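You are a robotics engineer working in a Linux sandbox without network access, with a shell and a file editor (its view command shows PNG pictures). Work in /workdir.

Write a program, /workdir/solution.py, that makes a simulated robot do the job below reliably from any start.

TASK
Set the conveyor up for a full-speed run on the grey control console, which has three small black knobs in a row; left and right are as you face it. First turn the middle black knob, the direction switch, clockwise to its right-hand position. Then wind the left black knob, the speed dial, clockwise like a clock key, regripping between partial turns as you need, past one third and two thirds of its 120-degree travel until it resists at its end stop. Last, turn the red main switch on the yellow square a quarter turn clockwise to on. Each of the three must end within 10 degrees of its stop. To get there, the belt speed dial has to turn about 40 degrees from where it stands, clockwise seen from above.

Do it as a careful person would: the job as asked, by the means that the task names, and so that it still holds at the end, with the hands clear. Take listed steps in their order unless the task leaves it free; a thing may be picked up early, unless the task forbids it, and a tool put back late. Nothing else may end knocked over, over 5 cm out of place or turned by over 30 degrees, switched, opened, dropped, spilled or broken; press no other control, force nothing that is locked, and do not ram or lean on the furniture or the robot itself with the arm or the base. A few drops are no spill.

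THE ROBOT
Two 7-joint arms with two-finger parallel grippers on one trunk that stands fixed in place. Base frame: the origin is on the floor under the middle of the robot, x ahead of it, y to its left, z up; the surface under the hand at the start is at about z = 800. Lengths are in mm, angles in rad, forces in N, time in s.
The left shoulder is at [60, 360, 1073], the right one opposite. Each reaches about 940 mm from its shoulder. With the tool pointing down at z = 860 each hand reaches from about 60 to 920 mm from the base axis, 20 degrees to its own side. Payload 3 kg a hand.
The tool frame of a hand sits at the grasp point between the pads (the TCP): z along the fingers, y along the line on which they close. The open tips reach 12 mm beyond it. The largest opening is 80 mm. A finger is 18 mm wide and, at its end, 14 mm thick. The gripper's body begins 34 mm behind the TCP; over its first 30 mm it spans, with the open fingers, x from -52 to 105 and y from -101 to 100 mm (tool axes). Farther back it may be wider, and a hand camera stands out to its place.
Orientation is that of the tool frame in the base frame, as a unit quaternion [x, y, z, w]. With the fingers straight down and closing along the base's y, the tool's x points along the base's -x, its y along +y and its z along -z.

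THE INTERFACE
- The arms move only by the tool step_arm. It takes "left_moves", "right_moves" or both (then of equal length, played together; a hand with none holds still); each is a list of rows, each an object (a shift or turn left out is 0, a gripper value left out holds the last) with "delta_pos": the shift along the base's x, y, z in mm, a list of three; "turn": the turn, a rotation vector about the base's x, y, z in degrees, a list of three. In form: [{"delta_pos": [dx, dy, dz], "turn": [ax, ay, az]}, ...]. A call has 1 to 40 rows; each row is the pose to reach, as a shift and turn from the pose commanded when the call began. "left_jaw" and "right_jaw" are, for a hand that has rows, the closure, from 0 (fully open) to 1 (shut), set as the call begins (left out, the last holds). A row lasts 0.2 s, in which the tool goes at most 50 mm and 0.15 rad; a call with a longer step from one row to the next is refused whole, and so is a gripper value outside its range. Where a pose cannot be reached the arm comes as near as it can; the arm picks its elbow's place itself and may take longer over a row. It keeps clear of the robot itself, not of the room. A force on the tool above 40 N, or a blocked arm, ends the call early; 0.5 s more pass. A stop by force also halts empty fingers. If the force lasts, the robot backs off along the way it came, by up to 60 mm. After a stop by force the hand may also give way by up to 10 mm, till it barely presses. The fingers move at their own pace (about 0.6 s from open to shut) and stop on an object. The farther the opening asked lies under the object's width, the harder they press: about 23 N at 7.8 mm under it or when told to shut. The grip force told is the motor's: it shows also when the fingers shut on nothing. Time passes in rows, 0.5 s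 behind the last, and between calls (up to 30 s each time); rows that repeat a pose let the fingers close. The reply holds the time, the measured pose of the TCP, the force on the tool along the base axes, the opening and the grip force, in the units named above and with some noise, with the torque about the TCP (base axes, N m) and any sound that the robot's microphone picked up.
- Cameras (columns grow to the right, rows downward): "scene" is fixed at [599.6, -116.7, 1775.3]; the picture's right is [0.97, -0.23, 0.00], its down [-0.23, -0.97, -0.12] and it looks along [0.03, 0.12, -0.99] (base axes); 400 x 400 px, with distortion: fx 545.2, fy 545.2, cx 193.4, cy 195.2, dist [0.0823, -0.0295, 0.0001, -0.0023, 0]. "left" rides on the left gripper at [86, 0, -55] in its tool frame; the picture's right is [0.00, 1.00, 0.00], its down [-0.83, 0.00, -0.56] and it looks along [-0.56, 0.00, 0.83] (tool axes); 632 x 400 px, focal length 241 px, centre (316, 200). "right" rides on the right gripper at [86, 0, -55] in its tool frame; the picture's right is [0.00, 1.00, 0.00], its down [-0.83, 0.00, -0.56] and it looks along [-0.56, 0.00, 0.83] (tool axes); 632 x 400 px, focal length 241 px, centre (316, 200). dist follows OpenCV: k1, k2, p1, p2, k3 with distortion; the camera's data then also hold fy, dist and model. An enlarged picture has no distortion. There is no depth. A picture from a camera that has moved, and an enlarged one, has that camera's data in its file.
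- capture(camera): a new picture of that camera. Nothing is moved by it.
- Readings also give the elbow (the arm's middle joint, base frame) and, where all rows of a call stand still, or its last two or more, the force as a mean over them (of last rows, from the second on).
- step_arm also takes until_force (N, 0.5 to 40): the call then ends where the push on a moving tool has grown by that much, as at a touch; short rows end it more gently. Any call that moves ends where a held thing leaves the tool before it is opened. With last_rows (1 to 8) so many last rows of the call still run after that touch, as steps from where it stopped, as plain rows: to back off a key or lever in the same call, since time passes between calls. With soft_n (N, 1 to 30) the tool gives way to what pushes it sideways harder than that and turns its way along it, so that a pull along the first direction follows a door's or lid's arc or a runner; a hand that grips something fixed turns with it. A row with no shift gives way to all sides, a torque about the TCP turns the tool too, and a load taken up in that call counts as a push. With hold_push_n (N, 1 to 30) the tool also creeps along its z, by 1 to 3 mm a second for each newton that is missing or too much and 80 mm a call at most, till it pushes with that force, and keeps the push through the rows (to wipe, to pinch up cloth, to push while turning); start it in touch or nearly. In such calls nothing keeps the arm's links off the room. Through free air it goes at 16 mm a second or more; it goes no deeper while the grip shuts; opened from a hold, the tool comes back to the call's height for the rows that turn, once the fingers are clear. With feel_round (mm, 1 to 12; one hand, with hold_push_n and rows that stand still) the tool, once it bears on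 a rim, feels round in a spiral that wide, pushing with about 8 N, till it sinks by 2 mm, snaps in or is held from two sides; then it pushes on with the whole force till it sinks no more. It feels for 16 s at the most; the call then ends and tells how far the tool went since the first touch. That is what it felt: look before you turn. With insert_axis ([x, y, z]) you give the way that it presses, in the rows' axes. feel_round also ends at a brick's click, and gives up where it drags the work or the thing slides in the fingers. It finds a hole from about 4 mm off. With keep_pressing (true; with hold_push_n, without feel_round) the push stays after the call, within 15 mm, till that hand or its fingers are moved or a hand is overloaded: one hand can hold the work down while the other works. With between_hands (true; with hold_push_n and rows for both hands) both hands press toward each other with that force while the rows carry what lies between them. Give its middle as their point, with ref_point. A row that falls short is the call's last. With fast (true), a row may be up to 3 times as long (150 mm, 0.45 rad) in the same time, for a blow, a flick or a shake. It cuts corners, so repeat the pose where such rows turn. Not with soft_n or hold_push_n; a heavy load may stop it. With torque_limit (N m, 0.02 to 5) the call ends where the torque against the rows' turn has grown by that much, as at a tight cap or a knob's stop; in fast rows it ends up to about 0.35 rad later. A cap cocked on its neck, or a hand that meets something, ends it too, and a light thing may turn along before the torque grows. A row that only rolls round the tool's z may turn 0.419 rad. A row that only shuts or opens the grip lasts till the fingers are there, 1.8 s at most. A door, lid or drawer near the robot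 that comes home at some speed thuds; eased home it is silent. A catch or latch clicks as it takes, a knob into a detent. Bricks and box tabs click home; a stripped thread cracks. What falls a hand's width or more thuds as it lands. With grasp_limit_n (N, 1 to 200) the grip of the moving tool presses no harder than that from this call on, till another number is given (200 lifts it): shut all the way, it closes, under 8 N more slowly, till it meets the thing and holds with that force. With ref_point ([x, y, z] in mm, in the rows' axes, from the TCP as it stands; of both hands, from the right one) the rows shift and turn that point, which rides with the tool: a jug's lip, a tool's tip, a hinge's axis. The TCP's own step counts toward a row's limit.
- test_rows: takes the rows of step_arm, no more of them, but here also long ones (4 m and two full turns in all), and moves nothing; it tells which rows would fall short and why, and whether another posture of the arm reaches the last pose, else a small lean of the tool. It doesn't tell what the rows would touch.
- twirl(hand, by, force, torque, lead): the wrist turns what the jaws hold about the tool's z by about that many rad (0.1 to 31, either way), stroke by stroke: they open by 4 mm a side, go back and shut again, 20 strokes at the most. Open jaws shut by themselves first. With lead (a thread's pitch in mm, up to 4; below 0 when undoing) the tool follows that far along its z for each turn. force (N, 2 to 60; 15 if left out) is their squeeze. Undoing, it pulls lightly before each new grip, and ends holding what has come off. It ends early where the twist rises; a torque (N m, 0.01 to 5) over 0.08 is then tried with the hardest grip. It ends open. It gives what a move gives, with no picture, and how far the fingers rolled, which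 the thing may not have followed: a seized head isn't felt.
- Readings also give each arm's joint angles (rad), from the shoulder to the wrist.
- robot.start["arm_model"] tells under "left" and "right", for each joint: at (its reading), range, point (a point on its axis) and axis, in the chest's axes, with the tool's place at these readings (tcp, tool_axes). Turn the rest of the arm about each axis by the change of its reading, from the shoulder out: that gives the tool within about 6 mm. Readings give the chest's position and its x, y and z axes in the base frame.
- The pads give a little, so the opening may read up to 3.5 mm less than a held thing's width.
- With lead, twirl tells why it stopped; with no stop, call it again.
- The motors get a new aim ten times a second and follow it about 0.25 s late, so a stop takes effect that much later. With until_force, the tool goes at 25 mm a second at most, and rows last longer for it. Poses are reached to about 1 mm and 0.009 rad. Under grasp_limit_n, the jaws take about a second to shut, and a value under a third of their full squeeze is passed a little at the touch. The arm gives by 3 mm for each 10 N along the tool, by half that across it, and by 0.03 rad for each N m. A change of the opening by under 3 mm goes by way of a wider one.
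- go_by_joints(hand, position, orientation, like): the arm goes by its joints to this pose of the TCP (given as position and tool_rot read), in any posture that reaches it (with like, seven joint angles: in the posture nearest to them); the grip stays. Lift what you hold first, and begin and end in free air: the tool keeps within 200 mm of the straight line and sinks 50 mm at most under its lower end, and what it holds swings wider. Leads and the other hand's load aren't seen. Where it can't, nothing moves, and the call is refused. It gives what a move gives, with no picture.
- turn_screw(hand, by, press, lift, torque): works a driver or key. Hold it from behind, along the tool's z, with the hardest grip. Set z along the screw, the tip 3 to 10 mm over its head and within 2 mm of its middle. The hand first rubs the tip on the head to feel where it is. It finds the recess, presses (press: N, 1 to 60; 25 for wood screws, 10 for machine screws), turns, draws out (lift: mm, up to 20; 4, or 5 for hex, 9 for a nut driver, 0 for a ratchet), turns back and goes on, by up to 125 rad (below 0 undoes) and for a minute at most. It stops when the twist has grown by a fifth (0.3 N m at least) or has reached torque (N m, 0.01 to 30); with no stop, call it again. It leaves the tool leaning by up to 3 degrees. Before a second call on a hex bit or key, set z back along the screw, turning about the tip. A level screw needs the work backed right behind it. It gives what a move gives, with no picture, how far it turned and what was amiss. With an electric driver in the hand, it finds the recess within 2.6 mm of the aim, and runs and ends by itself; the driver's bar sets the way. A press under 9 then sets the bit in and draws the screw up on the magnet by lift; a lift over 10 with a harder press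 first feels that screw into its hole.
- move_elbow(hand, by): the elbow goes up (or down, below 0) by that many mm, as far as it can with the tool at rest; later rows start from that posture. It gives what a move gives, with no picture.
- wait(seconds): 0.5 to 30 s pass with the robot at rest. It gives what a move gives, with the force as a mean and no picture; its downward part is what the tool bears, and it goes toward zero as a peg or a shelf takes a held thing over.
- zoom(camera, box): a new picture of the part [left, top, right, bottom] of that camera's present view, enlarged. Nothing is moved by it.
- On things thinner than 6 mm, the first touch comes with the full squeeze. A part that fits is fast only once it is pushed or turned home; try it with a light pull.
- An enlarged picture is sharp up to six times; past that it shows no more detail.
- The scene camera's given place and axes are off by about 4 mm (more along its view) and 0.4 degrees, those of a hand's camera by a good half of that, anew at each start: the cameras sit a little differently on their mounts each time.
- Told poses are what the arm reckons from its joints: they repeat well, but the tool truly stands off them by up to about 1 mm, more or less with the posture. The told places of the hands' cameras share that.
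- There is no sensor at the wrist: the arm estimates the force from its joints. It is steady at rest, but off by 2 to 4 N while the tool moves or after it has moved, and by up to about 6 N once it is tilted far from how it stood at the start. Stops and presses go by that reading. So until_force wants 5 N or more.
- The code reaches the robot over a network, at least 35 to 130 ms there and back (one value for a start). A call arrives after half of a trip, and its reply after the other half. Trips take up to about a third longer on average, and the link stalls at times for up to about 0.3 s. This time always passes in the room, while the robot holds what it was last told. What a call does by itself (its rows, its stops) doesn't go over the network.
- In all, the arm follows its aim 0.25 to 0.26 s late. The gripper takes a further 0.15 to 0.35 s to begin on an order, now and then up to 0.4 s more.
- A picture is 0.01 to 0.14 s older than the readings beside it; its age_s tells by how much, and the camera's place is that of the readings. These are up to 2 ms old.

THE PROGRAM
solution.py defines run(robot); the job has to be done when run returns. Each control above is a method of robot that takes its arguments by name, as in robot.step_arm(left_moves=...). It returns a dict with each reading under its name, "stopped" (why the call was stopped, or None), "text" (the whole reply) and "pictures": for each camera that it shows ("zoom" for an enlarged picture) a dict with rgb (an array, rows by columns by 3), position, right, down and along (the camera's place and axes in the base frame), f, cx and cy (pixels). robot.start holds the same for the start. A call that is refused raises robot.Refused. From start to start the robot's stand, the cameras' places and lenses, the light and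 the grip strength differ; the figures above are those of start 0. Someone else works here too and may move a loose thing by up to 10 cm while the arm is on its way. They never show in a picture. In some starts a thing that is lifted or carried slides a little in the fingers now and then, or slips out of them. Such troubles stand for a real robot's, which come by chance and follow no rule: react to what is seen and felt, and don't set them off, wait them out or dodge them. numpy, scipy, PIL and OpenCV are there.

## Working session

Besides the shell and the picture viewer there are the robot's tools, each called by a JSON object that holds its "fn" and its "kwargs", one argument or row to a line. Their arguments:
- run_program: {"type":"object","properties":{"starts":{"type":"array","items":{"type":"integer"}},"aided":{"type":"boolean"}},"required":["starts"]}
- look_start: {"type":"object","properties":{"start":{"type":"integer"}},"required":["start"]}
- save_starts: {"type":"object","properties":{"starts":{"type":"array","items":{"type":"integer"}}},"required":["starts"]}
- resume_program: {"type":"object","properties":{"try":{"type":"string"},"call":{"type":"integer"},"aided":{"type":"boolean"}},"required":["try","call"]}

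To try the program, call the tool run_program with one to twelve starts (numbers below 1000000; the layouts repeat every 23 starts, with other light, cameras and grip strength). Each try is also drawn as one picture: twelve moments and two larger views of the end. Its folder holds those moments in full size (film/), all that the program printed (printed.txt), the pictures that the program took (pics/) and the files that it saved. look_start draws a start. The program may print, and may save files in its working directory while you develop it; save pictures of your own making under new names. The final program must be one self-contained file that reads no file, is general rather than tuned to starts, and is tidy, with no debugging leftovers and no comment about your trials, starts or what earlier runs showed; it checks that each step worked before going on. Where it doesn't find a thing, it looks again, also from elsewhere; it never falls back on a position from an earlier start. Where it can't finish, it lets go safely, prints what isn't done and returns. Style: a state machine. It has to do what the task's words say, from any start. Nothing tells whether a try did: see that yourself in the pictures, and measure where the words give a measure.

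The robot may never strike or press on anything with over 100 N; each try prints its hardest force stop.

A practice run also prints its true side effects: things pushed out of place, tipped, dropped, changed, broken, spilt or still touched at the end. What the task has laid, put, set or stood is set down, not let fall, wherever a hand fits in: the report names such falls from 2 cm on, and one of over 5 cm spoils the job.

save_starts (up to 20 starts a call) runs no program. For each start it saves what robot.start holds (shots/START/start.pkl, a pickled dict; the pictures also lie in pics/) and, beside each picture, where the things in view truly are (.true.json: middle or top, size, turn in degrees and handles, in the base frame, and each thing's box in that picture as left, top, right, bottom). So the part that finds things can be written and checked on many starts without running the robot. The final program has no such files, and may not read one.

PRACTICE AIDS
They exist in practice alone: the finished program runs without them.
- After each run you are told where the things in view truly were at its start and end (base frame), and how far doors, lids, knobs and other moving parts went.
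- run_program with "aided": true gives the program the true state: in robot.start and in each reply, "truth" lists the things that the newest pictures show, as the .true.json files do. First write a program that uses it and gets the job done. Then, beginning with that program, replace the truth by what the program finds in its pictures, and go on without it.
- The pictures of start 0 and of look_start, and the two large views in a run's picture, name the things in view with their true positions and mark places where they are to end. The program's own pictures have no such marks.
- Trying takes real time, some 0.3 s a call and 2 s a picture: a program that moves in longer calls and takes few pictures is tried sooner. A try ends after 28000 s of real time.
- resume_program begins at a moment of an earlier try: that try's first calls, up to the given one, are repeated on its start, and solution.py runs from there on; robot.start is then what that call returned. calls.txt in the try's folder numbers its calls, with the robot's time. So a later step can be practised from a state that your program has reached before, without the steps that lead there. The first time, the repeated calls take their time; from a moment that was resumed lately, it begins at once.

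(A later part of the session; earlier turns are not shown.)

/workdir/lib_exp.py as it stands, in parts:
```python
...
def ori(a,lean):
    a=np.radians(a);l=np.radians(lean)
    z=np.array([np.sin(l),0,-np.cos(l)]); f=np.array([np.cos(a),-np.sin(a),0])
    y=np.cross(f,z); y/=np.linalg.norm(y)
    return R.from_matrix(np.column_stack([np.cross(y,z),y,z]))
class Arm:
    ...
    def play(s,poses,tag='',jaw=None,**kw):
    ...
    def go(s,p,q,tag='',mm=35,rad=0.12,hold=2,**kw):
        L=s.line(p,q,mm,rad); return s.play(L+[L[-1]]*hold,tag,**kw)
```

{"fn": "run_program", "kwargs": {
  "starts": [2,3,4],
  "aided": true
}}

```text
start 2: the program ran to its end; ended at 69 s after 35 calls; force stops 0; side effects: none; picture: runs/006_start2/film.png
truly, at the start (base frame, mm): belt direction switch middle [685.0, -75.0, 880.0], turned to -30.0 degrees (shut -30.0, open 30.0); belt speed dial middle [685.0, 0.0, 880.0], turned to -60.0 degrees (shut -60.0, open 60.0); main switch middle [685.0, 75.0, 879.0], turned to 0.0 degrees (shut 0.0, open 90.0); counter zero button middle [600.0, -265.0, 877.0], slid to -0.0 (shut 0.0, open 3.0); eject button middle [600.0, -215.0, 877.0], slid to -0.0 (shut 0.0, open 3.0); shuttle home button middle [600.0, -165.0, 877.0], slid to -0.0 (shut 0.0, open 3.0); emergency stop middle [685.0, -240.0, 900.0], slid to 0.0 (shut 0.0, open 8.0); rear shuttle send button middle [600.0, -115.0, 877.0], slid to -0.0 (shut 0.0, open 3.0); scratched circuit board middle [475.0, -180.0, 801.0], turned -96.0 degrees; light dial middle [685.0, -150.0, 880.0], turned to 60.0 degrees (shut -60.0, open 60.0); fuse carrier middle [762.0, -220.0, 946.0], turned -90.0 degrees; front shuttle send button middle [600.0, -65.0, 877.0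], slid to -0.0 (shut 0.0, open 3.0); belt start button middle [600.0, 85.0, 877.0], slid to -0.0 (shut 0.0, open 3.0); inspect button middle [600.0, -15.0, 877.0], slid to -0.0 (shut 0.0, open 3.0); belt stop button middle [600.0, 35.0, 877.0], slid to -0.0 (shut 0.0, open 3.0); front fixture plate middle [740.0, 499.0, 1000.0], slid to 0.0 (shut 0.0, open 932.0)
truly, at the end (base frame, mm): belt direction switch middle [685.0, -75.0, 880.0], turned to 30.0 degrees (shut -30.0, open 30.0); belt speed dial middle [685.0, 0.0, 880.0], turned to 60.0 degrees (shut -60.0, open 60.0); main switch middle [685.0, 75.0, 879.0], turned to 90.0 degrees (shut 0.0, open 90.0); belt stop button middle [600.0, 35.0, 877.0], slid to -0.0 (shut 0.0, open 3.0); inspect button middle [600.0, -15.0, 877.0], slid to -0.0 (shut 0.0, open 3.0); belt start button middle [600.0, 85.0, 877.0], slid to -0.0 (shut 0.0, open 3.0); front shuttle send button middle [600.0, -65.0, 877.0], slid to -0.0 (shut 0.0, open 3.0); rear shuttle send button middle [600.0, -115.0, 877.0], slid to -0.0 (shut 0.0, open 3.0); light dial middle [685.0, -150.0, 880.0], turned to 60.0 degrees (shut -60.0, open 60.0); shuttle home button middle [600.0, -165.0, 877.0], slid to -0.0 (shut 0.0, open 3.0); fuse carrier middle [762.0, -220.0, 946.0], turned -90.0 degrees; eject button middle [600.0, -215.0, 877.0], slid to -0.0 (shut 0.0, open 3.0); lens cap middle [850.0, 70.0, 804.0], turned -90.0 degrees; emergency stop middle [685.0, -240.0, 900.0], slid to 0.0 (shut 0.0, open 8.0); counter zero button middle [600.0, -265.0, 877.0], slid to -0.0 (shut 0.0, open 3.0); circuit board middle [927.0, -50.0, 837.0], turned -90.0 degrees
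truly, parts that move: belt direction switch turns from -30 (shut) to 30 (open) degrees: -30 at the start, -30 to 30 on the way, 30 at the end; belt speed dial turns from -60 (shut) to 60 (open) degrees: -60 at the start, -60 to 60 on the way, 60 at the end; main switch turns from 0 (shut) to 90 (open) degrees: 0 at the start, 0 to 90 on the way, 90 at the end; counter zero button slides from 0 (shut) to 3 (open) mm: -0 at the start, -0 to -0 on the way, -0 at the end; eject button slides from 0 (shut) to 3 (open) mm: -0 at the start, -0 to -0 on the way, -0 at the end; shuttle home button slides from 0 (shut) to 3 (open) mm: -0 at the start, -0 to -0 on the way, -0 at the end; emergency stop slides from 0 (shut) to 8 (open) mm: 0 at the start, 0 to 0 on the way, 0 at the end; rear shuttle send button slides from 0 (shut) to 3 (open) mm: -0 at the start, -0 to -0 on the way, -0 at the end
-0. ] F [0.29, -0.37, -1.21] M [0.06, -0.09, -0.06] w 23.9 0.0 None [30.0, -60.0, 0.0] [] None
above [658.8, 0.3, 962.3] err [0.2 0.3 0.2] [-0.2 -0.1 -0.2] F [0.66, 0.58, -0.56] M [-0.21, -0.07, 0.12] w 23.9 0.2 None [30.0, -60.0, 0.0] [] None
down [682.5, -0.2, 896.2] err [-0.  -0.2 -0.2] [-0.2 -0.1 -0.2] F [0.49, 0.27, -1.09] M [-0.15, -0.07, 0.11] w 23.9 0.0 None [30.0, -60.0, 0.0] [] None
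grip [682.1, 0.0, 896.2] err [-0.4 -0.  -0.2] [-0.1  0.1 -0.2] F [0.29, 0.43, -1.03] M [-0.02, 0.04, 0.16] w 11.3 14.9 None [30.0, -59.9, 0.0] [] None
turn [682.2, -1.1, 896.6] err [-0.3 -1.1  0.2] [-0.3  0.1  0.3] F [-1.7, -2.3, -0.1] M [-0.35, -0.25, 0.45] w 14.3 14.1 None [30.0, 60.0, 0.0] [] None
open [682.5, -0.0, 896.4] err [-0. -0.  0.] [ 0.1 -0.  -0.2] F [-0.61, 0.09, -0.99] M [-0.06, -0.12, 0.09] w 24.2 0.0 None [30.0, 60.0, 0.0] [] None
above [658.5, 0.0, 962.3] err [-0.1 -0.   0.2] [ 0.1 -0.  -0.2] F [-0.44, 0.71, -1.08] M [-0.17, -0.1, -0.06] w 24.2 0.1 None [30.0, 60.0, 0.0] [] None
view [660.0, -36.7, 985.3] err [0.  0.3 0.3] [-0.1  0.1 -0. ] F [0.14, -0.06, -0.55] M [0.02, -0.01, 0.04] w 24.2 0.0 None [30.0, 60.0, 0.0] [] None
park [399.5, -380.0, 1149.9] err [-0.5  0.  -0.1] [ 0.   0.1 -0.1] F [0.2, 0.09, -0.41] M [-0.04, 0.09, 0.1] w 24.2 0.0 None [30.0, 60.0, 0.0] [] None
view [660.0, 15.0, 985.0] err [0. 0. 0.] [ 0.   0.  -0.1] F [0.58, -0.41, 0.62] M [-0.1, -0.03, -0.08] w 80.0 0.0 None [30.0, 60.0, 0.0] [] None
above [658.7, 75.4, 962.1] err [ 0.1  0.4 -0. ] [-0.1 -0.   0.1] F [0.22, 0.18, -1.55] M [0.04, 0.04, -0.06] w 24.2 0.1 None [30.0, 60.0, 0.0] [] None
down [682.6, 75.2, 895.7] err [ 0.1  0.2 -0.7] [-0.  -0.   0.1] F [0.52, 0.17, -1.13] M [-0.08, 0.15, -0.11] w 24.2 0.0 None [30.0, 60.0, 0.0] [] None
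grip [682.5, 74.7, 895.8] err [-0.  -0.3 -0.6] [ 0.  -0.  -0.1] F [0.42, -1.03, -1.12] M [-0.01, 0.31, -0.14] w 8.1 14.0 None [30.0, 60.0, 0.0] [] None
turn [682.1, 74.3, 895.5] err [-0.4 -0.7 -0.9] [-0.1  0.2  0.6] F [-0.7, -4.6, 0.0] M [-0.12, 0.26, 0.32] w 14.3 14.2 None [30.0, 60.0, 90.0] [] None
open [682.2, 74.3, 895.6] err [-0.3 -0.7 -0.8] [-0.1  0.6  0.7] F [0.53, -0.57, -0.88] M [0.06, 0.06, -0.05] w 23.9 0.1 None [30.0, 60.0, 90.0] [] None
above [658.4, 74.4, 961.8] err [-0.2 -0.6 -0.3] [ 0.2 -0.   0.2] F [-0.08, 0.36, -0.39] M [-0.16, 0.0, -0.06] w 23.9 0.1 None [30.0, 60.0, 90.0] [] None
view [660.3, 15.0, 984.9] err [ 0.3  0.  -0.1] [0.1 0.2 0.2] F [1.39, 0.26, 0.48] M [-0.1, 0.25, -0.05] w 23.9 0.0 None [30.0, 60.0, 90.0] [] None

start 3: the program ran to its end; ended at 71 s after 35 calls; force stops 0; side effects: none; picture: runs/006_start3/film.png
truly, at the start (base frame, mm): belt direction switch middle [735.0, -125.0, 880.0], turned to -30.0 degrees (shut -30.0, open 30.0); belt speed dial middle [735.0, -50.0, 880.0], turned to -60.0 degrees (shut -60.0, open 60.0); main switch middle [735.0, 25.0, 879.0], turned to 0.0 degrees (shut 0.0, open 90.0); eject button middle [650.0, -265.0, 877.0], slid to -0.0 (shut 0.0, open 3.0); shuttle home button middle [650.0, -215.0, 877.0], slid to -0.0 (shut 0.0, open 3.0); counter zero button middle [650.0, -315.0, 877.0], slid to -0.0 (shut 0.0, open 3.0); rear shuttle send button middle [650.0, -165.0, 877.0], slid to -0.0 (shut 0.0, open 3.0); emergency stop middle [735.0, -290.0, 900.0], slid to 0.0 (shut 0.0, open 8.0); fuse carrier middle [812.0, -270.0, 946.0], turned -90.0 degrees; light dial middle [735.0, -200.0, 880.0], turned to 60.0 degrees (shut -60.0, open 60.0); front shuttle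 send button middle [650.0, -115.0, 877.0], slid to -0.0 (shut 0.0, open 3.0); belt start button middle [650.0, 35.0, 877.0], slid to -0.0 (shut 0.0, open 3.0); inspect button middle [650.0, -65.0, 877.0], slid to -0.0 (shut 0.0, open 3.0); scratched circuit board middle [525.0, -230.0, 801.0], turned -96.0 degrees; belt stop button middle [650.0, -15.0, 877.0], slid to -0.0 (shut 0.0, open 3.0); front fixture plate middle [790.0, 449.0, 1000.0], slid to 0.0 (shut 0.0, open 932.0)
truly, at the end (base frame, mm): belt direction switch middle [735.0, -125.0, 880.0], turned to 30.0 degrees (shut -30.0, open 30.0); belt speed dial middle [735.0, -50.0, 880.0], turned to 60.0 degrees (shut -60.0, open 60.0); main switch middle [735.0, 25.0, 879.0], turned to 90.0 degrees (shut 0.0, open 90.0); belt stop button middle [650.0, -15.0, 877.0], slid to -0.0 (shut 0.0, open 3.0); inspect button middle [650.0, -65.0, 877.0], slid to -0.0 (shut 0.0, open 3.0); belt start button middle [650.0, 35.0, 877.0], slid to -0.0 (shut 0.0, open 3.0); front shuttle send button middle [650.0, -115.0, 877.0], slid to -0.0 (shut 0.0, open 3.0); rear shuttle send button middle [650.0, -165.0, 877.0], slid to -0.0 (shut 0.0, open 3.0); light dial middle [735.0, -200.0, 880.0], turned to 60.0 degrees (shut -60.0, open 60.0); shuttle home button middle [650.0, -215.0, 877.0], slid to -0.0 (shut 0.0, open 3.0); fuse carrier middle [812.0, -270.0, 946.0], turned -90.0 degrees; eject button middle [650.0, -265.0, 877.0], slid to -0.0 (shut 0.0, open 3.0); lens cap middle [900.0, 20.0, 804.0], turned -90.0 degrees; emergency stop middle [735.0, -290.0, 900.0], slid to 0.0 (shut 0.0, open 8.0); counter zero button middle [650.0, -315.0, 877.0], slid to -0.0 (shut 0.0, open 3.0); scratched circuit board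 middle [525.0, -230.0, 801.0], turned -96.0 degrees
truly, parts that move: belt direction switch turns from -30 (shut) to 30 (open) degrees: -30 at the start, -30 to 30 on the way, 30 at the end; belt speed dial turns from -60 (shut) to 60 (open) degrees: -60 at the start, -60 to 60 on the way, 60 at the end; main switch turns from 0 (shut) to 90 (open) degrees: 0 at the start, 0 to 90 on the way, 90 at the end; eject button slides from 0 (shut) to 3 (open) mm: -0 at the start, -0 to -0 on the way, -0 at the end; shuttle home button slides from 0 (shut) to 3 (open) mm: -0 at the start, -0 to -0 on the way, -0 at the end; counter zero button slides from 0 (shut) to 3 (open) mm: -0 at the start, -0 to -0 on the way, -0 at the end; rear shuttle send button slides from 0 (shut) to 3 (open) mm: -0 at the start, -0 to -0 on the way, -0 at the end; emergency stop slides from 0 (shut) to 8 (open) mm: 0 at the start, 0 to 0 on the way, 0 at the end
1] F [-0.3, 0.05, -0.09] M [0.11, -0.25, 0.12] w 24.1 0.1 None [30.0, -60.0, 0.0] [] None
above [708.2, -49.5, 962.1] err [-0.4  0.5 -0. ] [-0.2 -0.2  0. ] F [0.91, 1.05, -0.56] M [-0.16, -0.11, 0.07] w 24.1 0.0 None [30.0, -60.0, 0.0] [] None
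down [732.1, -50.0, 896.3] err [-0.4  0.  -0.1] [-0.2 -0.2  0. ] F [2.18, 1.27, -0.06] M [-0.27, 0.3, 0.13] w 24.1 0.0 None [30.0, -60.0, 0.0] [] None
grip [732.0, -50.1, 896.4] err [-0.5 -0.1  0. ] [-0.1  0.1 -0.1] F [3.15, 0.24, 0.53] M [-0.06, 0.38, 0.14] w 11.2 12.9 None [30.0, -60.0, 0.0] [] None
turn [732.1, -51.1, 896.9] err [-0.4 -1.1  0.5] [-0.5  0.4  0.4] F [1.4, -2.7, 3.0] M [-0.36, 0.14, 0.15] w 14.0 13.6 None [30.0, 60.0, 0.0] [] None
open [732.1, -51.1, 896.9] err [-0.4 -1.1  0.5] [-0.5  0.5  0.5] F [0.31, 0.06, -0.21] M [-0.08, 0.0, -0.07] w 23.8 0.0 None [30.0, 60.0, 0.0] [] None
above [708.0, -50.1, 962.2] err [-0.6 -0.1  0.1] [-0.1  0.3  0.1] F [0.47, 1.11, 0.29] M [-0.11, 0.04, 0.07] w 23.8 0.0 None [30.0, 60.0, 0.0] [] None
view [709.8, -87.1, 984.7] err [-0.2 -0.1 -0.3] [-0.   0.1  0.1] F [-0.34, 1.46, -0.73] M [-0.29, -0.2, 0.06] w 23.8 0.1 None [30.0, 60.0, 0.0] [] None
park [399.7, -380.3, 1149.8] err [-0.3 -0.3 -0.2] [0.  0.1 0. ] F [2.19, 0.07, 0.41] M [-0.14, 0.28, 0.11] w 23.8 0.0 None [30.0, 60.0, 0.0] [] None
view [710.0, -35.2, 985.0] err [ 0.  -0.2  0. ] [0. 0. 0.] F [0.76, -1.41, 0.63] M [-0.03, 0.19, -0.11] w 80.1 0.1 None [30.0, 60.0, 0.0] [] None
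above [708.2, 24.9, 962.4] err [-0.4 -0.1  0.3] [-0.1  0.2  0.1] F [-0.29, -1.86, 0.14] M [0.15, 0.0, 0.02] w 24.4 0.0 None [30.0, 60.0, 0.0] [] None
down [732.0, 24.9, 896.1] err [-0.5 -0.1 -0.3] [-0.1  0.2  0.1] F [-0.85, -1.56, 0.29] M [0.18, -0.07, 0.07] w 24.4 0.0 None [30.0, 60.0, 0.0] [] None
grip [732.0, 24.8, 896.2] err [-0.5 -0.2 -0.2] [0.  0.2 0. ] F [-0.71, -1.72, 0.4] M [0.08, -0.08, 0.08] w 8.1 13.1 None [30.0, 60.0, 0.0] [] None
turn [732.3, 24.2, 895.6] err [-0.2 -0.8 -0.8] [-0.3  0.4  0.6] F [-0.9, -2.4, -2.5] M [-0.21, 0.24, 0.34] w 14.3 13.5 None [30.0, 60.0, 90.0] [] None
open [733.1, 25.0, 895.9] err [ 0.6  0.  -0.5] [0.2 0.1 0.1] F [0.15, -1.21, -2.02] M [0.03, 0.13, -0.06] w 24.1 0.0 None [30.0, 60.0, 90.0] [] None
above [708.6, 25.1, 962.1] err [ 0.   0.1 -0. ] [0.2 0.1 0.1] F [-1.16, -1.37, -1.19] M [0.18, -0.08, -0.04] w 24.1 0.1 None [30.0, 60.0, 90.0] [] None
view [709.9, -35.2, 985.5] err [-0.1 -0.2  0.5] [ 0.  -0.1  0.1] F [-0.07, -1.42, -0.61] M [0.13, -0.02, -0.07] w 24.1 0.0 None [30.0, 60.0, 90.0] [] None

start 4: the program ran to its end; ended at 69 s after 35 calls; force stops 1, the hardest at 40 N; side effects: none; picture: runs/006_start4/film.png
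truly, at the start (base frame, mm): belt direction switch middle [685.0, -125.0, 880.0], turned to -30.0 degrees (shut -30.0, open 30.0); belt speed dial middle [685.0, -50.0, 880.0], turned to -60.0 degrees (shut -60.0, open 60.0); main switch middle [685.0, 25.0, 879.0], turned to 0.0 degrees (shut 0.0, open 90.0); fuse carrier middle [762.0, -270.0, 946.0], turned -90.0 degrees; emergency stop middle [685.0, -290.0, 900.0], slid to 0.0 (shut 0.0, open 8.0); counter zero button middle [600.0, -315.0, 877.0], slid to -0.0 (shut 0.0, open 3.0); eject button middle [600.0, -265.0, 877.0], slid to -0.0 (shut 0.0, open 3.0); shuttle home button middle [600.0, -215.0, 877.0], slid to -0.0 (shut 0.0, open 3.0); front board pusher middle [728.0, 458.0, 1061.0], slid to 0.0 (shut 0.0, open 92.0); light dial middle [685.0, -200.0, 880.0], turned to 60.0 degrees (shut -60.0, open 60.0); front fixture plate middle [740.0, 449.0, 1000.0], slid to 0.0 (shut 0.0, open 932.0); rear shuttle send button middle [600.0, -165.0, 877.0], slid to -0.0 (shut 0.0, open 3.0); belt start button middle [600.0, 35.0, 877.0], slid to -0.0 (shut 0.0, open 3.0); front shuttle send button middle [600.0, -115.0, 877.0], slid to -0.0 (shut 0.0, open 3.0); belt stop button middle [600.0, -15.0, 877.0], slid to -0.0 (shut 0.0, open 3.0); inspect button middle [600.0, -65.0, 877.0], slid to -0.0 (shut 0.0, open 3.0)
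truly, at the end (base frame, mm): belt direction switch middle [685.0, -125.0, 880.0], turned to 30.0 degrees (shut -30.0, open 30.0); belt speed dial middle [685.0, -50.0, 880.0], turned to 60.0 degrees (shut -60.0, open 60.0); main switch middle [685.0, 25.0, 879.0], turned to 90.0 degrees (shut 0.0, open 90.0); belt stop button middle [600.0, -15.0, 877.0], slid to -0.0 (shut 0.0, open 3.0); inspect button middle [600.0, -65.0, 877.0], slid to -0.0 (shut 0.0, open 3.0); belt start button middle [600.0, 35.0, 877.0], slid to -0.0 (shut 0.0, open 3.0); front shuttle send button middle [600.0, -115.0, 877.0], slid to -0.0 (shut 0.0, open 3.0); rear shuttle send button middle [600.0, -165.0, 877.0], slid to -0.0 (shut 0.0, open 3.0); light dial middle [685.0, -200.0, 880.0], turned to 60.0 degrees (shut -60.0, open 60.0); shuttle home button middle [600.0, -215.0, 877.0], slid to -0.0 (shut 0.0, open 3.0); fuse carrier middle [762.0, -270.0, 946.0], turned -90.0 degrees; eject button middle [600.0, -265.0, 877.0], slid to -0.0 (shut 0.0, open 3.0); lens cap middle [850.0, 20.0, 804.0], turned -90.0 degrees; emergency stop middle [685.0, -290.0, 900.0], slid to 0.0 (shut 0.0, open 8.0); counter zero button middle [600.0, -315.0, 877.0], slid to -0.0 (shut 0.0, open 3.0); circuit board middle [927.0, -100.0, 837.0], turned -90.0 degrees
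truly, parts that move: belt direction switch turns from -30 (shut) to 30 (open) degrees: -30 at the start, -30 to 30 on the way, 30 at the end; belt speed dial turns from -60 (shut) to 60 (open) degrees: -60 at the start, -60 to 60 on the way, 60 at the end; main switch turns from 0 (shut) to 90 (open) degrees: 0 at the start, 0 to 90 on the way, 90 at the end; emergency stop slides from 0 (shut) to 8 (open) mm: 0 at the start, 0 to 0 on the way, 0 at the end; counter zero button slides from 0 (shut) to 3 (open) mm: -0 at the start, -0 to -0 on the way, -0 at the end; eject button slides from 0 (shut) to 3 (open) mm: -0 at the start, -0 to -0 on the way, -0 at the end; shuttle home button slides from 0 (shut) to 3 (open) mm: -0 at the start, -0 to -0 on the way, -0 at the end; front board pusher slides from 0 (shut) to 92 (open) mm: 0 at the start, 0 to 0 on the way, 0 at the end
F [0.0, -0.32, -0.41] M [0.04, -0.14, -0.09] w 24.0 0.2 None [30.0, -60.0, 0.0] [] None
above [658.1, -49.9, 962.6] err [-0.5  0.1  0.5] [ 0.2  0.3 -0.2] F [0.78, -0.93, 2.37] M [0.18, -0.06, -0.01] w 24.0 0.1 None [30.0, -60.0, 0.0] [] None
down [682.2, -50.5, 896.6] err [-0.3 -0.5  0.2] [ 0.2  0.3 -0.2] F [0.53, 0.1, 1.27] M [-0.02, -0.14, -0.04] w 24.0 0.0 None [30.0, -60.0, 0.0] [] None
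grip [682.3, -50.6, 896.8] err [-0.2 -0.6  0.4] [ 0.4  0.7 -0.3] F [0.43, 0.16, 1.52] M [0.14, 0.07, 0.13] w 11.0 15.0 None [30.0, -59.9, 0.0] [] None
turn [682.1, -51.6, 897.5] err [-0.4 -1.6  1.1] [-0.1 -0.1  0.4] F [0.0, -2.8, 3.1] M [-0.24, -0.02, 0.19] w 14.0 15.6 None [30.0, 60.0, 0.0] [] None
open [682.0, -51.6, 897.5] err [-0.5 -1.6  1.1] [-0.  -0.2  0.3] F [0.34, 1.53, 0.02] M [-0.17, -0.1, 0.01] w 23.9 0.1 None [30.0, 60.0, 0.0] [] None
above [658.2, -50.1, 962.3] err [-0.4 -0.1  0.2] [ 0.  -0.2 -0.2] F [-0.75, 0.83, 0.55] M [-0.05, -0.12, 0.03] w 23.9 0.0 None [30.0, 60.0, 0.0] [] None
view [659.7, -86.8, 985.5] err [-0.3  0.2  0.5] [ 0.3  0.2 -0.2] F [0.01, -1.46, -0.15] M [0.29, -0.14, 0.0] w 23.9 0.0 None [30.0, 60.0, 0.0] [] None
park [399.4, -379.5, 1150.3] err [-0.6  0.5  0.3] [ 0.3  0.1 -0.3] F [-1.02, -1.42, 0.14] M [0.26, -0.23, 0.0] w 23.9 0.2 None [30.0, 60.0, 0.0] [] None
view [659.8, -35.0, 984.3] err [-0.2  0.  -0.7] [0.1 0.  0. ] F [-0.54, -0.12, 0.74] M [0.08, 0.06, 0.03] w 80.0 0.0 None [30.0, 60.0, 0.0] [] None
above [658.6, 24.9, 961.9] err [ 0.  -0.1 -0.2] [ 0.1 -0.   0.1] F [-0.35, 0.54, 1.75] M [0.13, 0.08, 0.11] w 23.9 0.1 None [30.0, 60.0, 0.0] [] None
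down [682.4, 25.4, 895.6] err [-0.1  0.4 -0.8] [ 0.1 -0.   0.1] F [-1.05, -0.99, 2.18] M [0.2, 0.1, 0.22] w 23.9 0.0 None [30.0, 60.0, 0.0] [] None
grip [682.4, 25.7, 895.6] err [-0.1  0.7 -0.8] [ 0.1 -0.   0. ] F [-2.5, 0.9, 2.28] M [0.1, -0.03, 0.08] w 8.0 30.3 None [30.0, 60.0, -0.0] [] None
turn [682.6, 24.1, 895.7] err [ 0.1 -0.9 -0.7] [-0.4  0.3  0.8] F [-1.0, 0.3, 1.8] M [-0.17, 0.13, 0.58] w 14.2 17.2 None [30.0, 60.0, 90.0] [] None
open [682.4, 24.0, 895.8] err [-0.1 -1.  -0.6] [-0.   0.1  0.2] F [-0.15, -0.21, 2.52] M [0.03, 0.23, 0.26] w 24.2 0.1 None [30.0, 60.0, 90.0] [] None
above [658.9, 25.0, 961.5] err [ 0.3 -0.  -0.6] [ 0.  -0.   0.2] F [-0.5, 0.36, 0.74] M [-0.1, -0.01, 0.08] w 24.2 0.0 None [30.0, 60.0, 90.0] [] None
view [660.4, -35.1, 984.2] err [ 0.4 -0.1 -0.8] [ 0.  -0.1  0.1] F [-0.71, 2.08, 1.02] M [-0.26, 0.06, -0.07] w 24.2 0.0 None [30.0, 60.0, 90.0] [] None
```

```bash
cd /workdir; cut -c1-420 runs/006_start4/printed.txt | head -8; head -8 runs/006_start4/calls.txt; python3 -c "
import json
for s in (4,18,9):
  for c in ('left','scene','right'):
    for t in json.load(open(f'shots/{s}/pics/000_{c}.true.json'))['things']:
        if t['centre'][1]>150: print(s,c,t)
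"
```

```text
park [399.6, 380.1, 1149.6] err [-0.4  0.1 -0.4] [0. 0. 0.] F [-1.22, 0.98, 0.64] M [-0.06, 0.14, 0.13] w 80.0 0.0 None [-30.0, -60.0, 0.0] [] None
view [659.8, -87.9, 984.7] err [-0.2  0.1 -0.3] [0. 0. 0.] F [-0.05, 0.15, -0.2] M [0.08, -0.17, 0.11] w 80.0 0.1 None [-30.0, -60.0, 0.0] [] None
above [658.7, -124.8, 962.6] err [0.1 0.2 0.5] [-0.   0.   0.1] F [-0.18, 0.55, 2.29] M [-0.13, -0.04, -0.03] w 24.2 0.1 None [-30.0, -60.0, 0.0] [] None
down [683.0, -125.0, 896.3] err [ 0.5  0.  -0.1] [0. 0. 0.] F [0.43, 0.45, 1.25] M [0.0, -0.08, 0.05] w 24.2 0.0 None [-30.0, -60.0, 0.0] [] None
grip [683.1, -125.1, 896.5] err [ 0.6 -0.1  0.1] [ 0.2  0.2 -0.1] F [0.29, 0.24, 1.24] M [0.18, -0.08, 0.03] w 9.8 21.8 None [-30.0, -60.0, 0.0] [] None
turn [683.3, -126.5, 897.4] err [ 0.8 -1.5  1. ] [-2.8  0.3  5.3] F [1.4, -0.3, 1.6] M [-0.17, 0.0, 0.3] w 11.0 14.7 stopped in row 14 (right hand): the force on the tool passed its limit at 40 N (the readings are from after the stop); the commanded pose is now the measured one [30.0, -60.0, 0.0] [] None
open [682.2, -124.9, 896.3] err [-0.3  0.1 -0.1] [ 0.4  0.1 -0.4] F [0.08, -0.05, 0.12] M [0.07, -0.16, 0.07] w 24.0 0.0 None [30.0, -60.0, 0.0] [] None
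above [657.7, -124.8, 962.3] err [-0.9  0.2  0.2] [ 0.4  0.1 -0.4] F [0.04, 0.37, 0.9] M [0.02, 0.0, -0.01] w 24.0 0.1 None [30.0, -60.0, 0.0] [] None
1 2.8 s step_arm
2 5.3 s step_arm
3 5.4 s capture
4 5.4 s zoom
5 7.6 s step_arm
6 9.6 s step_arm
7 12.7 s step_arm
8 16.2 s step_arm
4 left {'name': 'front board pusher', 'centre': [728.0, 458.0, 1061.0], 'moves': 'slides', 'axis': [1.0, 0.0, 0.0], 'now': 0.0, 'shut_open': [0.0, 92.0], 'box': [580, 310, 591, 323]}
4 left {'name': 'front fixture plate', 'centre': [740.0, 449.0, 1000.0], 'moves': 'slides', 'axis': [0.0, 1.0, 0.0], 'now': 0.0, 'shut_open': [0.0, 932.0], 'box': [383, 153, 632, 374]}
4 scene {'name': 'front board pusher', 'centre': [728.0, 458.0, 1061.0], 'moves': 'slides', 'axis': [1.0, 0.0, 0.0], 'now': 0.0, 'shut_open': [0.0, 92.0]}
4 scene {'name': 'front fixture plate', 'centre': [740.0, 449.0, 1000.0], 'moves': 'slides', 'axis': [0.0, 1.0, 0.0], 'now': 0.0, 'shut_open': [0.0, 932.0]}
4 right {'name': 'front board pusher', 'centre': [728.0, 458.0, 1061.0], 'moves': 'slides', 'axis': [1.0, 0.0, 0.0], 'now': 0.0, 'shut_open': [0.0, 92.0]}
4 right {'name': 'front fixture plate', 'centre': [740.0, 449.0, 1000.0], 'moves': 'slides', 'axis': [0.0, 1.0, 0.0], 'now': 0.0, 'shut_open': [0.0, 932.0]}
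18 left {'name': 'front board pusher', 'centre': [727.0, 458.0, 1061.0], 'moves': 'slides', 'axis': [1.0, 0.0, 0.0], 'now': 0.0, 'shut_open': [0.0, 92.0], 'box': [557, 356, 567, 361]}
18 left {'name': 'front fixture plate', 'centre': [740.0, 450.0, 1000.0], 'moves': 'slides', 'axis': [0.0, 1.0, 0.0], 'now': 0.0, 'shut_open': [0.0, 932.0], 'box': [349, 169, 632, 388]}
18 scene {'name': 'front board pusher', 'centre': [727.0, 458.0, 1061.0], 'moves': 'slides', 'axis': [1.0, 0.0, 0.0], 'now': 0.0, 'shut_open': [0.0, 92.0]}
18 scene {'name': 'front fixture plate', 'centre': [740.0, 450.0, 1000.0], 'moves': 'slides', 'axis': [0.0, 1.0, 0.0], 'now': 0.0, 'shut_open': [0.0, 932.0]}
18 right {'name': 'front board pusher', 'centre': [727.0, 458.0, 1061.0], 'moves': 'slides', 'axis': [1.0, 0.0, 0.0], 'now': 0.0, 'shut_open': [0.0, 92.0]}
18 right {'name': 'front fixture plate', 'centre': [740.0, 450.0, 1000.0], 'moves': 'slides', 'axis': [0.0, 1.0, 0.0], 'now': 0.0, 'shut_open': [0.0, 932.0], 'box': [619, 247, 632, 269]}
9 left {'name': 'front fixture plate', 'centre': [790.0, 450.0, 1000.0], 'moves': 'slides', 'axis': [0.0, 1.0, 0.0], 'now': 0.0, 'shut_open': [0.0, 932.0], 'box': [343, 205, 632, 399]}
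9 left {'name': 'front drag chain bend', 'centre': [762.0, 483.0, 826.0], 'moves': 'slides', 'axis': [0.0, 1.0, 0.0], 'now': 0.0, 'shut_open': [0.0, 468.0], 'box': [326, 182, 632, 229]}
9 scene {'name': 'front fixture plate', 'centre': [790.0, 450.0, 1000.0], 'moves': 'slides', 'axis': [0.0, 1.0, 0.0], 'now': 0.0, 'shut_open': [0.0, 932.0]}
9 scene {'name': 'front drag chain bend', 'centre': [762.0, 483.0, 826.0], 'moves': 'slides', 'axis': [0.0, 1.0, 0.0], 'now': 0.0, 'shut_open': [0.0, 468.0], 'box': [390, 245, 402, 265]}
9 right {'name': 'front fixture plate', 'centre': [790.0, 450.0, 1000.0], 'moves': 'slides', 'axis': [0.0, 1.0, 0.0], 'now': 0.0, 'shut_open': [0.0, 932.0]}
9 right {'name': 'front drag chain bend', 'centre': [762.0, 483.0, 826.0], 'moves': 'slides', 'axis': [0.0, 1.0, 0.0], 'now': 0.0, 'shut_open': [0.0, 468.0], 'box': [626, 210, 632, 223]}
```

View /workdir/runs/006_start4/film.png

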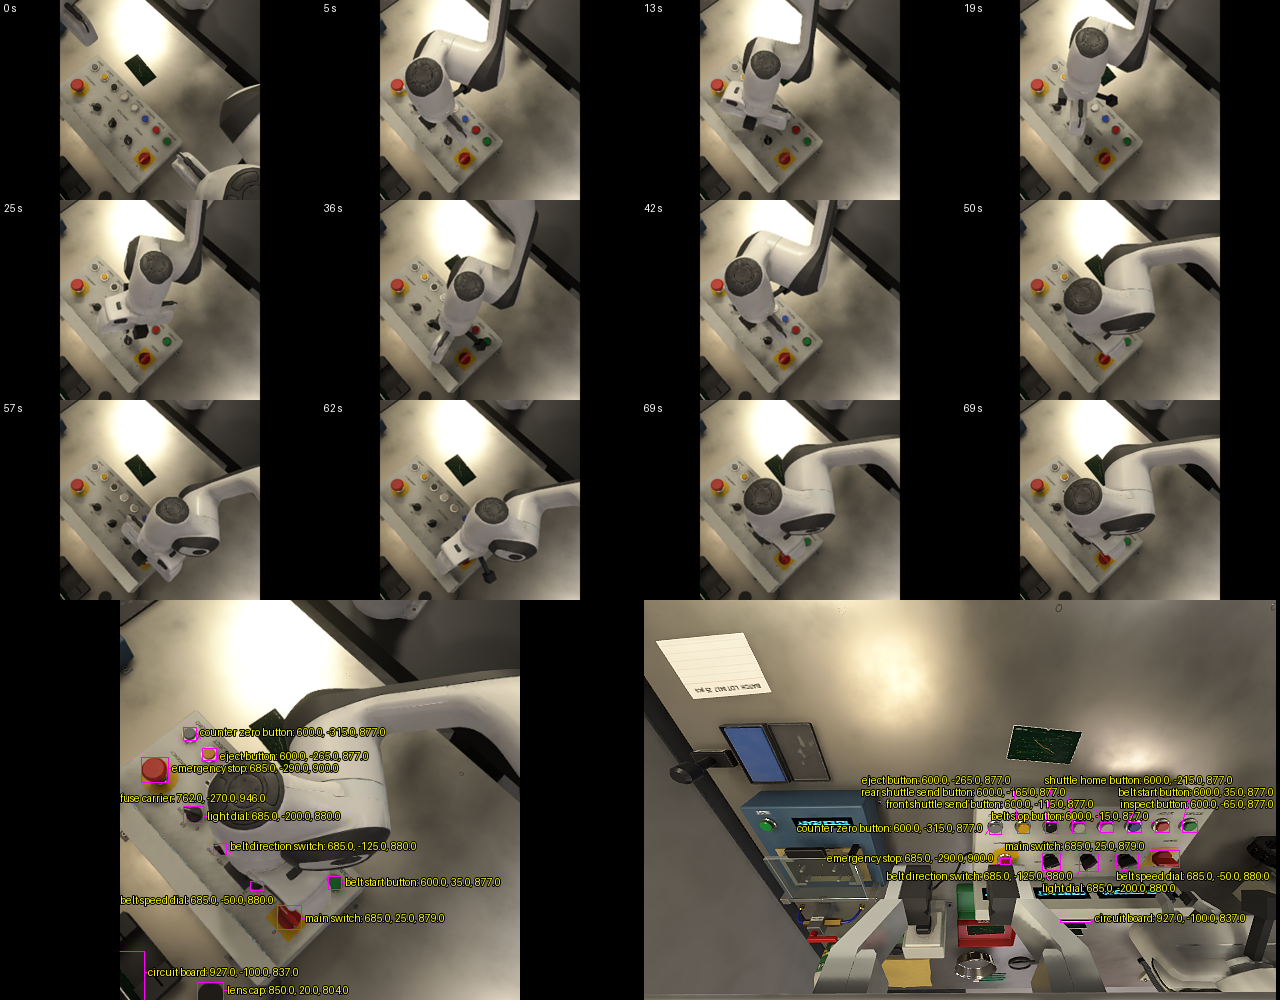

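```bash
cd /workdir; cat lib_exp.py > solution.py; cat >> solution.py <<'E'
def run(robot):
    kk=np.array([685.,-125,870])
    A=Arm(robot,'right'); lean=20
    def pose(kk,a,back=0):
        q=ori(a,lean); return kk+[0,0,19.5]-q.apply([0,0,7.3+back]),q
    A.P,A.Q=pose(kk,-30)
    A.play([pose(kk,a) for a in np.arange(-25,21,5)],'turn')
    for a in np.arange(22.5,43,2.5):
        A.play([pose(kk,a)]*3,'turn %.1f'%a)
    for rep in range(2):
        A.play([pose(kk,a) for a in np.arange(35,-21,-5)],'back')
        A.play([pose(kk,a) for a in np.arange(-15,41,5)],'turn')
    A.go(*pose(kk,40),'open',jaw=0.70,hold=4)
    A.go(*pose(kk,40,70),'above',jaw=1.0)
    A.go(*pose(kk,40,70),'shut',jaw=1.0,grasp_limit_n=200,hold=6)
E
```

```text
(no output)
```

{"fn": "resume_program", "kwargs": {
  "try": "runs/006_start4",
  "call": 6,
  "aided": true
}}

```text
start 4: the program ran to its end; ended at 40 s after 17 calls; force stops 0; side effects: none; picture: runs/007_start4/film.png
truly, at the start (base frame, mm): belt direction switch middle [685.0, -125.0, 880.0], turned to -30.0 degrees (shut -30.0, open 30.0); belt speed dial middle [685.0, -50.0, 880.0], turned to -60.0 degrees (shut -60.0, open 60.0); main switch middle [685.0, 25.0, 879.0], turned to 0.0 degrees (shut 0.0, open 90.0); fuse carrier middle [762.0, -270.0, 946.0], turned -90.0 degrees; emergency stop middle [685.0, -290.0, 900.0], slid to 0.0 (shut 0.0, open 8.0); counter zero button middle [600.0, -315.0, 877.0], slid to -0.0 (shut 0.0, open 3.0); eject button middle [600.0, -265.0, 877.0], slid to -0.0 (shut 0.0, open 3.0); shuttle home button middle [600.0, -215.0, 877.0], slid to -0.0 (shut 0.0, open 3.0); front board pusher middle [728.0, 458.0, 1061.0], slid to 0.0 (shut 0.0, open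 92.0); light dial middle [685.0, -200.0, 880.0], turned to 60.0 degrees (shut -60.0, open 60.0); front fixture plate middle [740.0, 449.0, 1000.0], slid to 0.0 (shut 0.0, open 932.0); rear shuttle send button middle [600.0, -165.0, 877.0], slid to -0.0 (shut 0.0, open 3.0); belt start button middle [600.0, 35.0, 877.0], slid to -0.0 (shut 0.0, open 3.0); front shuttle send button middle [600.0, -115.0, 877.0], slid to -0.0 (shut 0.0, open 3.0); belt stop button middle [600.0, -15.0, 877.0], slid to -0.0 (shut 0.0, open 3.0); inspect button middle [600.0, -65.0, 877.0], slid to -0.0 (shut 0.0, open 3.0)
truly, at the end (base frame, mm): belt direction switch middle [685.0, -125.0, 880.0], turned to 10.3 degrees (shut -30.0, open 30.0); belt speed dial middle [685.0, -50.0, 880.0], turned to -60.0 degrees (shut -60.0, open 60.0); main switch middle [685.0, 25.0, 879.0], turned to 0.0 degrees (shut 0.0, open 90.0); front shuttle send button middle [600.0, -115.0, 877.0], slid to -0.0 (shut 0.0, open 3.0); rear shuttle send button middle [600.0, -165.0, 877.0], slid to -0.0 (shut 0.0, open 3.0); light dial middle [685.0, -200.0, 880.0], turned to 60.0 degrees (shut -60.0, open 60.0); inspect button middle [600.0, -65.0, 877.0], slid to -0.0 (shut 0.0, open 3.0); shuttle home button middle [600.0, -215.0, 877.0], slid to -0.0 (shut 0.0, open 3.0); belt stop button middle [600.0, -15.0, 877.0], slid to -0.0 (shut 0.0, open 3.0); eject button middle [600.0, -265.0, 877.0], slid to -0.0 (shut 0.0, open 3.0); fuse carrier middle [762.0, -270.0, 946.0], turned -90.0 degrees; emergency stop middle [685.0, -290.0, 900.0], slid to 0.0 (shut 0.0, open 8.0); belt start button middle [600.0, 35.0, 877.0], slid to -0.0 (shut 0.0, open 3.0); counter zero button middle [600.0, -315.0, 877.0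], slid to -0.0 (shut 0.0, open 3.0); scratched circuit board middle [475.0, -230.0, 801.0], turned -96.0 degrees; lens cap middle [850.0, 20.0, 804.0], turned -90.0 degrees
truly, parts that move: belt direction switch turns from -30 (shut) to 30 (open) degrees: -30 at the start, -30 to 10.3 on the way, 10.3 at the end; belt speed dial turns from -60 (shut) to 60 (open) degrees: -60 at the start, -60 to -60 on the way, -60 at the end; main switch turns from 0 (shut) to 90 (open) degrees: 0 at the start, 0 to 0 on the way, 0 at the end; emergency stop slides from 0 (shut) to 8 (open) mm: 0 at the start, 0 to 0 on the way, 0 at the end; counter zero button slides from 0 (shut) to 3 (open) mm: -0 at the start, -0 to -0 on the way, -0 at the end; eject button slides from 0 (shut) to 3 (open) mm: -0 at the start, -0 to -0 on the way, -0 at the end; shuttle home button slides from 0 (shut) to 3 (open) mm: -0 at the start, -0 to -0 on the way, -0 at the end; front board pusher slides from 0 (shut) to 92 (open) mm: 0 at the start, 0 to 0 on the way, 0 at the end
4.5 0.1 None [-14.0, -60.0, 0.0] [] None
turn 22.5 [683.0, -125.0, 896.7] err [0.5 0.  0.3] [-0.3  0.2  0.2] F [-0.49, -1.09, 1.22] M [0.02, -0.12, -0.09] w 24.7 0.3 None [-12.0, -60.0, 0.0] [] None
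turn 25.0 [682.8, -125.4, 896.0] err [ 0.3 -0.4 -0.4] [-0.1  0.  -0. ] F [0.52, 0.47, 1.74] M [-0.05, -0.05, -0.01] w 24.5 0.0 None [-8.5, -60.0, 0.0] [] None
turn 27.5 [682.7, -125.3, 896.2] err [ 0.2 -0.3 -0.2] [0.2 0.1 0.2] F [0.27, 0.38, 1.05] M [0.0, -0.09, 0.02] w 24.5 0.1 None [-5.9, -60.0, 0.0] [] None
turn 30.0 [682.8, -125.6, 896.3] err [ 0.3 -0.6 -0.1] [-0.1  0.   0.3] F [0.33, -0.1, 0.36] M [0.06, -0.13, 0.1] w 24.5 0.1 None [-5.5, -60.0, 0.0] [] None
turn 32.5 [682.4, -124.9, 896.3] err [-0.1  0.1 -0.1] [-0.1  0.   0.2] F [-0.29, -0.06, -0.26] M [0.09, -0.07, -0.04] w 24.5 0.0 None [-0.1, -60.0, 0.0] [] None
turn 35.0 [682.5, -125.0, 896.4] err [-0.  0.  0.] [-0.2  0.1  0.2] F [-0.28, -0.52, 0.19] M [0.08, -0.25, 0.12] w 24.5 0.0 None [0.8, -60.0, 0.0] [] None
turn 37.5 [682.6, -125.2, 896.5] err [ 0.1 -0.2  0.1] [-0.   0.1 -0. ] F [-0.24, -0.66, 0.3] M [-0.05, -0.03, -0.07] w 24.5 0.0 None [3.3, -60.0, 0.0] [] None
turn 40.0 [682.5, -125.4, 896.5] err [-0.  -0.4  0.1] [-0.1 -0.   0.1] F [0.5, -0.17, 1.15] M [-0.02, 0.05, -0.03] w 24.5 0.2 None [5.1, -60.0, 0.0] [] None
turn 42.5 [682.4, -125.4, 896.5] err [-0.1 -0.4  0.1] [0.1 0.1 0.2] F [0.52, -0.11, 1.3] M [0.04, -0.07, -0.11] w 24.5 0.0 None [8.6, -60.0, 0.0] [] None
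back [682.7, -125.1, 896.6] err [ 0.2 -0.1  0.2] [-0.1 -0.3  0.2] F [0.5, 0.2, 1.7] M [0.02, -0.13, -0.1] w 24.5 0.1 None [8.6, -60.0, 0.0] [] None
turn [682.9, -125.2, 896.3] err [ 0.4 -0.2 -0.1] [0. 0. 0.] F [0.6, -0.4, 1.6] M [0.11, 0.02, -0.13] w 24.5 0.1 None [8.6, -60.0, 0.0] [] None
back [682.9, -125.1, 896.3] err [ 0.4 -0.1 -0.1] [-0.1 -0.3 -0.1] F [0.8, 0.1, 1.9] M [-0.03, 0.11, 0.06] w 24.5 0.0 None [8.6, -60.0, 0.0] [] None
turn [682.6, -125.0, 896.1] err [ 0.1  0.  -0.3] [-0.1 -0.3 -0. ] F [0.2, 0.6, 0.0] M [0.0, -0.05, 0.02] w 24.5 0.0 None [10.3, -60.0, 0.0] [] None
open [682.6, -124.9, 895.9] err [ 0.1  0.1 -0.5] [-0.1 -0.3  0.1] F [0.39, 0.79, 0.09] M [-0.04, -0.06, 0.04] w 24.5 0.0 None [10.3, -60.0, 0.0] [] None
above [658.8, -125.6, 962.2] err [ 0.2 -0.6  0.1] [ 0.1 -0.   0.2] F [-0.13, -0.03, 1.15] M [0.05, 0.01, 0.06] w 0.0 26.0 None [10.3, -60.0, 0.0] [] None
shut [658.9, -125.6, 962.0] err [ 0.3 -0.6 -0.1] [ 0.1 -0.   0.2] F [0.33, -0.14, 0.59] M [0.02, -0.02, 0.08] w 0.0 26.1 None [10.3, -60.0, 0.0] [] None
```

{"fn": "resume_program", "kwargs": {
  "try": "runs/006_start4",
  "call": 7,
  "aided": true
}}

```text
start 4: the program ran to its end; ended at 48 s after 17 calls; force stops 0; side effects: none; picture: runs/008_start4/film.png
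truly, at the start (base frame, mm): belt direction switch middle [685.0, -125.0, 880.0], turned to -30.0 degrees (shut -30.0, open 30.0); belt speed dial middle [685.0, -50.0, 880.0], turned to -60.0 degrees (shut -60.0, open 60.0); main switch middle [685.0, 25.0, 879.0], turned to 0.0 degrees (shut 0.0, open 90.0); fuse carrier middle [762.0, -270.0, 946.0], turned -90.0 degrees; emergency stop middle [685.0, -290.0, 900.0], slid to 0.0 (shut 0.0, open 8.0); counter zero button middle [600.0, -315.0, 877.0], slid to -0.0 (shut 0.0, open 3.0); eject button middle [600.0, -265.0, 877.0], slid to -0.0 (shut 0.0, open 3.0); shuttle home button middle [600.0, -215.0, 877.0], slid to -0.0 (shut 0.0, open 3.0); front board pusher middle [728.0, 458.0, 1061.0], slid to 0.0 (shut 0.0, open 92.0); light dial middle [685.0, -200.0, 880.0], turned to 60.0 degrees (shut -60.0, open 60.0); front fixture plate middle [740.0, 449.0, 1000.0], slid to 0.0 (shut 0.0, open 932.0); rear shuttle send button middle [600.0, -165.0, 877.0], slid to -0.0 (shut 0.0, open 3.0); belt start button middle [600.0, 35.0, 877.0], slid to -0.0 (shut 0.0, open 3.0); front shuttle send button middle [600.0, -115.0, 877.0], slid to -0.0 (shut 0.0, open 3.0); belt stop button middle [600.0, -15.0, 877.0], slid to -0.0 (shut 0.0, open 3.0); inspect button middle [600.0, -65.0, 877.0], slid to -0.0 (shut 0.0, open 3.0)
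truly, at the end (base frame, mm): belt direction switch middle [685.0, -125.0, 880.0], turned to 30.0 degrees (shut -30.0, open 30.0); belt speed dial middle [685.0, -50.0, 880.0], turned to -60.0 degrees (shut -60.0, open 60.0); main switch middle [685.0, 25.0, 879.0], turned to 0.0 degrees (shut 0.0, open 90.0); front shuttle send button middle [600.0, -115.0, 877.0], slid to -0.0 (shut 0.0, open 3.0); rear shuttle send button middle [600.0, -165.0, 877.0], slid to -0.0 (shut 0.0, open 3.0); light dial middle [685.0, -200.0, 880.0], turned to 60.0 degrees (shut -60.0, open 60.0); inspect button middle [600.0, -65.0, 877.0], slid to -0.0 (shut 0.0, open 3.0); shuttle home button middle [600.0, -215.0, 877.0], slid to -0.0 (shut 0.0, open 3.0); belt stop button middle [600.0, -15.0, 877.0], slid to -0.0 (shut 0.0, open 3.0); eject button middle [600.0, -265.0, 877.0], slid to -0.0 (shut 0.0, open 3.0); fuse carrier middle [762.0, -270.0, 946.0], turned -90.0 degrees; emergency stop middle [685.0, -290.0, 900.0], slid to 0.0 (shut 0.0, open 8.0); belt start button middle [600.0, 35.0, 877.0], slid to -0.0 (shut 0.0, open 3.0); counter zero button middle [600.0, -315.0, 877.0], slid to -0.0 (shut 0.0, open 3.0); scratched circuit board middle [475.0, -230.0, 801.0], turned -96.0 degrees; lens cap middle [850.0, 20.0, 804.0], turned -90.0 degrees
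truly, parts that move: belt direction switch turns from -30 (shut) to 30 (open) degrees: -30 at the start, -30 to 30 on the way, 30 at the end; belt speed dial turns from -60 (shut) to 60 (open) degrees: -60 at the start, -60 to -60 on the way, -60 at the end; main switch turns from 0 (shut) to 90 (open) degrees: 0 at the start, 0 to 0 on the way, 0 at the end; emergency stop slides from 0 (shut) to 8 (open) mm: 0 at the start, 0 to 0 on the way, 0 at the end; counter zero button slides from 0 (shut) to 3 (open) mm: -0 at the start, -0 to -0 on the way, -0 at the end; eject button slides from 0 (shut) to 3 (open) mm: -0 at the start, -0 to -0 on the way, -0 at the end; shuttle home button slides from 0 (shut) to 3 (open) mm: -0 at the start, -0 to -0 on the way, -0 at the end; front board pusher slides from 0 (shut) to 92 (open) mm: 0 at the start, 0 to 0 on the way, 0 at the end
[] None
turn 22.5 [683.2, -126.2, 897.4] err [ 0.7 -1.2  1. ] [-0.4  0.1 -0.1] F [2.99, -0.39, 3.09] M [-0.4, -0.01, -0.04] w 9.4 20.2 None [22.8, -60.0, 0.0] [] None
turn 25.0 [683.2, -126.2, 897.4] err [ 0.7 -1.2  1. ] [-0.6  0.  -0.4] F [0.7, -2.03, 3.34] M [-0.31, -0.09, 0.0] w 9.4 20.4 None [25.7, -60.0, 0.0] [] None
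turn 27.5 [683.2, -126.3, 897.4] err [ 0.7 -1.3  1. ] [-0.6  0.2 -0.1] F [0.76, -1.89, 3.11] M [-0.32, 0.11, -0.1] w 9.5 20.7 None [28.2, -60.0, 0.0] [] None
turn 30.0 [683.2, -126.4, 897.4] err [ 0.7 -1.4  1. ] [-0.9  0.1  0.1] F [-0.16, -3.37, 3.38] M [-0.32, -0.11, 0.18] w 9.6 21.3 None [30.0, -60.0, 0.0] [] None
turn 32.5 [683.2, -126.5, 897.5] err [ 0.7 -1.5  1.1] [-0.4 -0.   0.7] F [1.74, -4.12, 3.02] M [-0.38, 0.04, 0.29] w 10.4 16.6 None [30.0, -60.0, 0.0] [] None
turn 35.0 [683.1, -126.4, 897.5] err [ 0.6 -1.4  1.1] [-0.5  0.2  0.7] F [-0.44, -3.63, 3.42] M [-0.33, -0.04, 0.3] w 11.0 15.9 None [30.0, -60.0, 0.0] [] None
turn 37.5 [683.2, -126.5, 897.6] err [ 0.7 -1.5  1.2] [-0.4 -0.1  0.5] F [0.98, -5.45, 4.59] M [-0.09, -0.05, 0.44] w 12.0 16.1 None [30.0, -60.0, 0.0] [] None
turn 40.0 [683.1, -126.5, 897.6] err [ 0.6 -1.5  1.2] [-0.2 -0.   0.6] F [0.08, -4.65, 4.2] M [-0.14, 0.02, 0.34] w 13.0 15.1 None [30.0, -60.0, 0.0] [] None
turn 42.5 [683.2, -126.6, 897.6] err [ 0.7 -1.6  1.2] [-0.4 -0.   0.7] F [1.2, -5.62, 3.44] M [-0.17, 0.11, 0.47] w 13.7 15.2 None [30.0, -60.0, 0.0] [] None
back [682.2, -125.8, 897.1] err [-0.3 -0.8  0.7] [0.4 0.2 0.1] F [-2.4, -3.7, 3.3] M [0.13, -0.06, -0.04] w 9.2 16.7 None [-20.3, -60.0, 0.0] [] None
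turn [682.7, -126.4, 897.4] err [ 0.2 -1.4  1. ] [-0.5  0.   0.9] F [-0.9, -3.8, 2.7] M [-0.34, -0.15, 0.33] w 12.8 16.4 None [30.0, -60.0, 0.0] [] None
back [682.1, -125.9, 897.1] err [-0.4 -0.9  0.7] [0.3 0.1 0.1] F [-1.3, -4.5, 3.9] M [0.33, 0.02, 0.12] w 9.2 16.4 None [-20.3, -60.0, 0.0] [] None
turn [682.7, -126.4, 897.8] err [ 0.2 -1.4  1.4] [-0.6  0.2  0.6] F [0.6, -5.0, 3.7] M [-0.24, -0.03, 0.4] w 12.8 17.7 None [30.0, -60.0, 0.0] [] None
open [682.7, -126.4, 897.8] err [ 0.2 -1.4  1.4] [-0.9  0.3  0.4] F [0.84, -0.37, 1.13] M [-0.03, -0.04, 0.07] w 23.8 0.2 None [30.0, -60.0, 0.0] [] None
above [658.4, -125.3, 962.0] err [-0.2 -0.3 -0.1] [-0.2  0.1  0.1] F [0.12, -0.1, 0.21] M [0.18, -0.13, -0.01] w 0.0 0.1 None [30.0, -60.0, 0.0] [] None
shut [658.6, -125.2, 962.2] err [ 0.  -0.2  0.1] [-0.2  0.1  0.1] F [0.35, -0.08, -0.01] M [0.15, -0.14, -0.04] w 0.0 0.0 None [30.0, -60.0, 0.0] [] None
```

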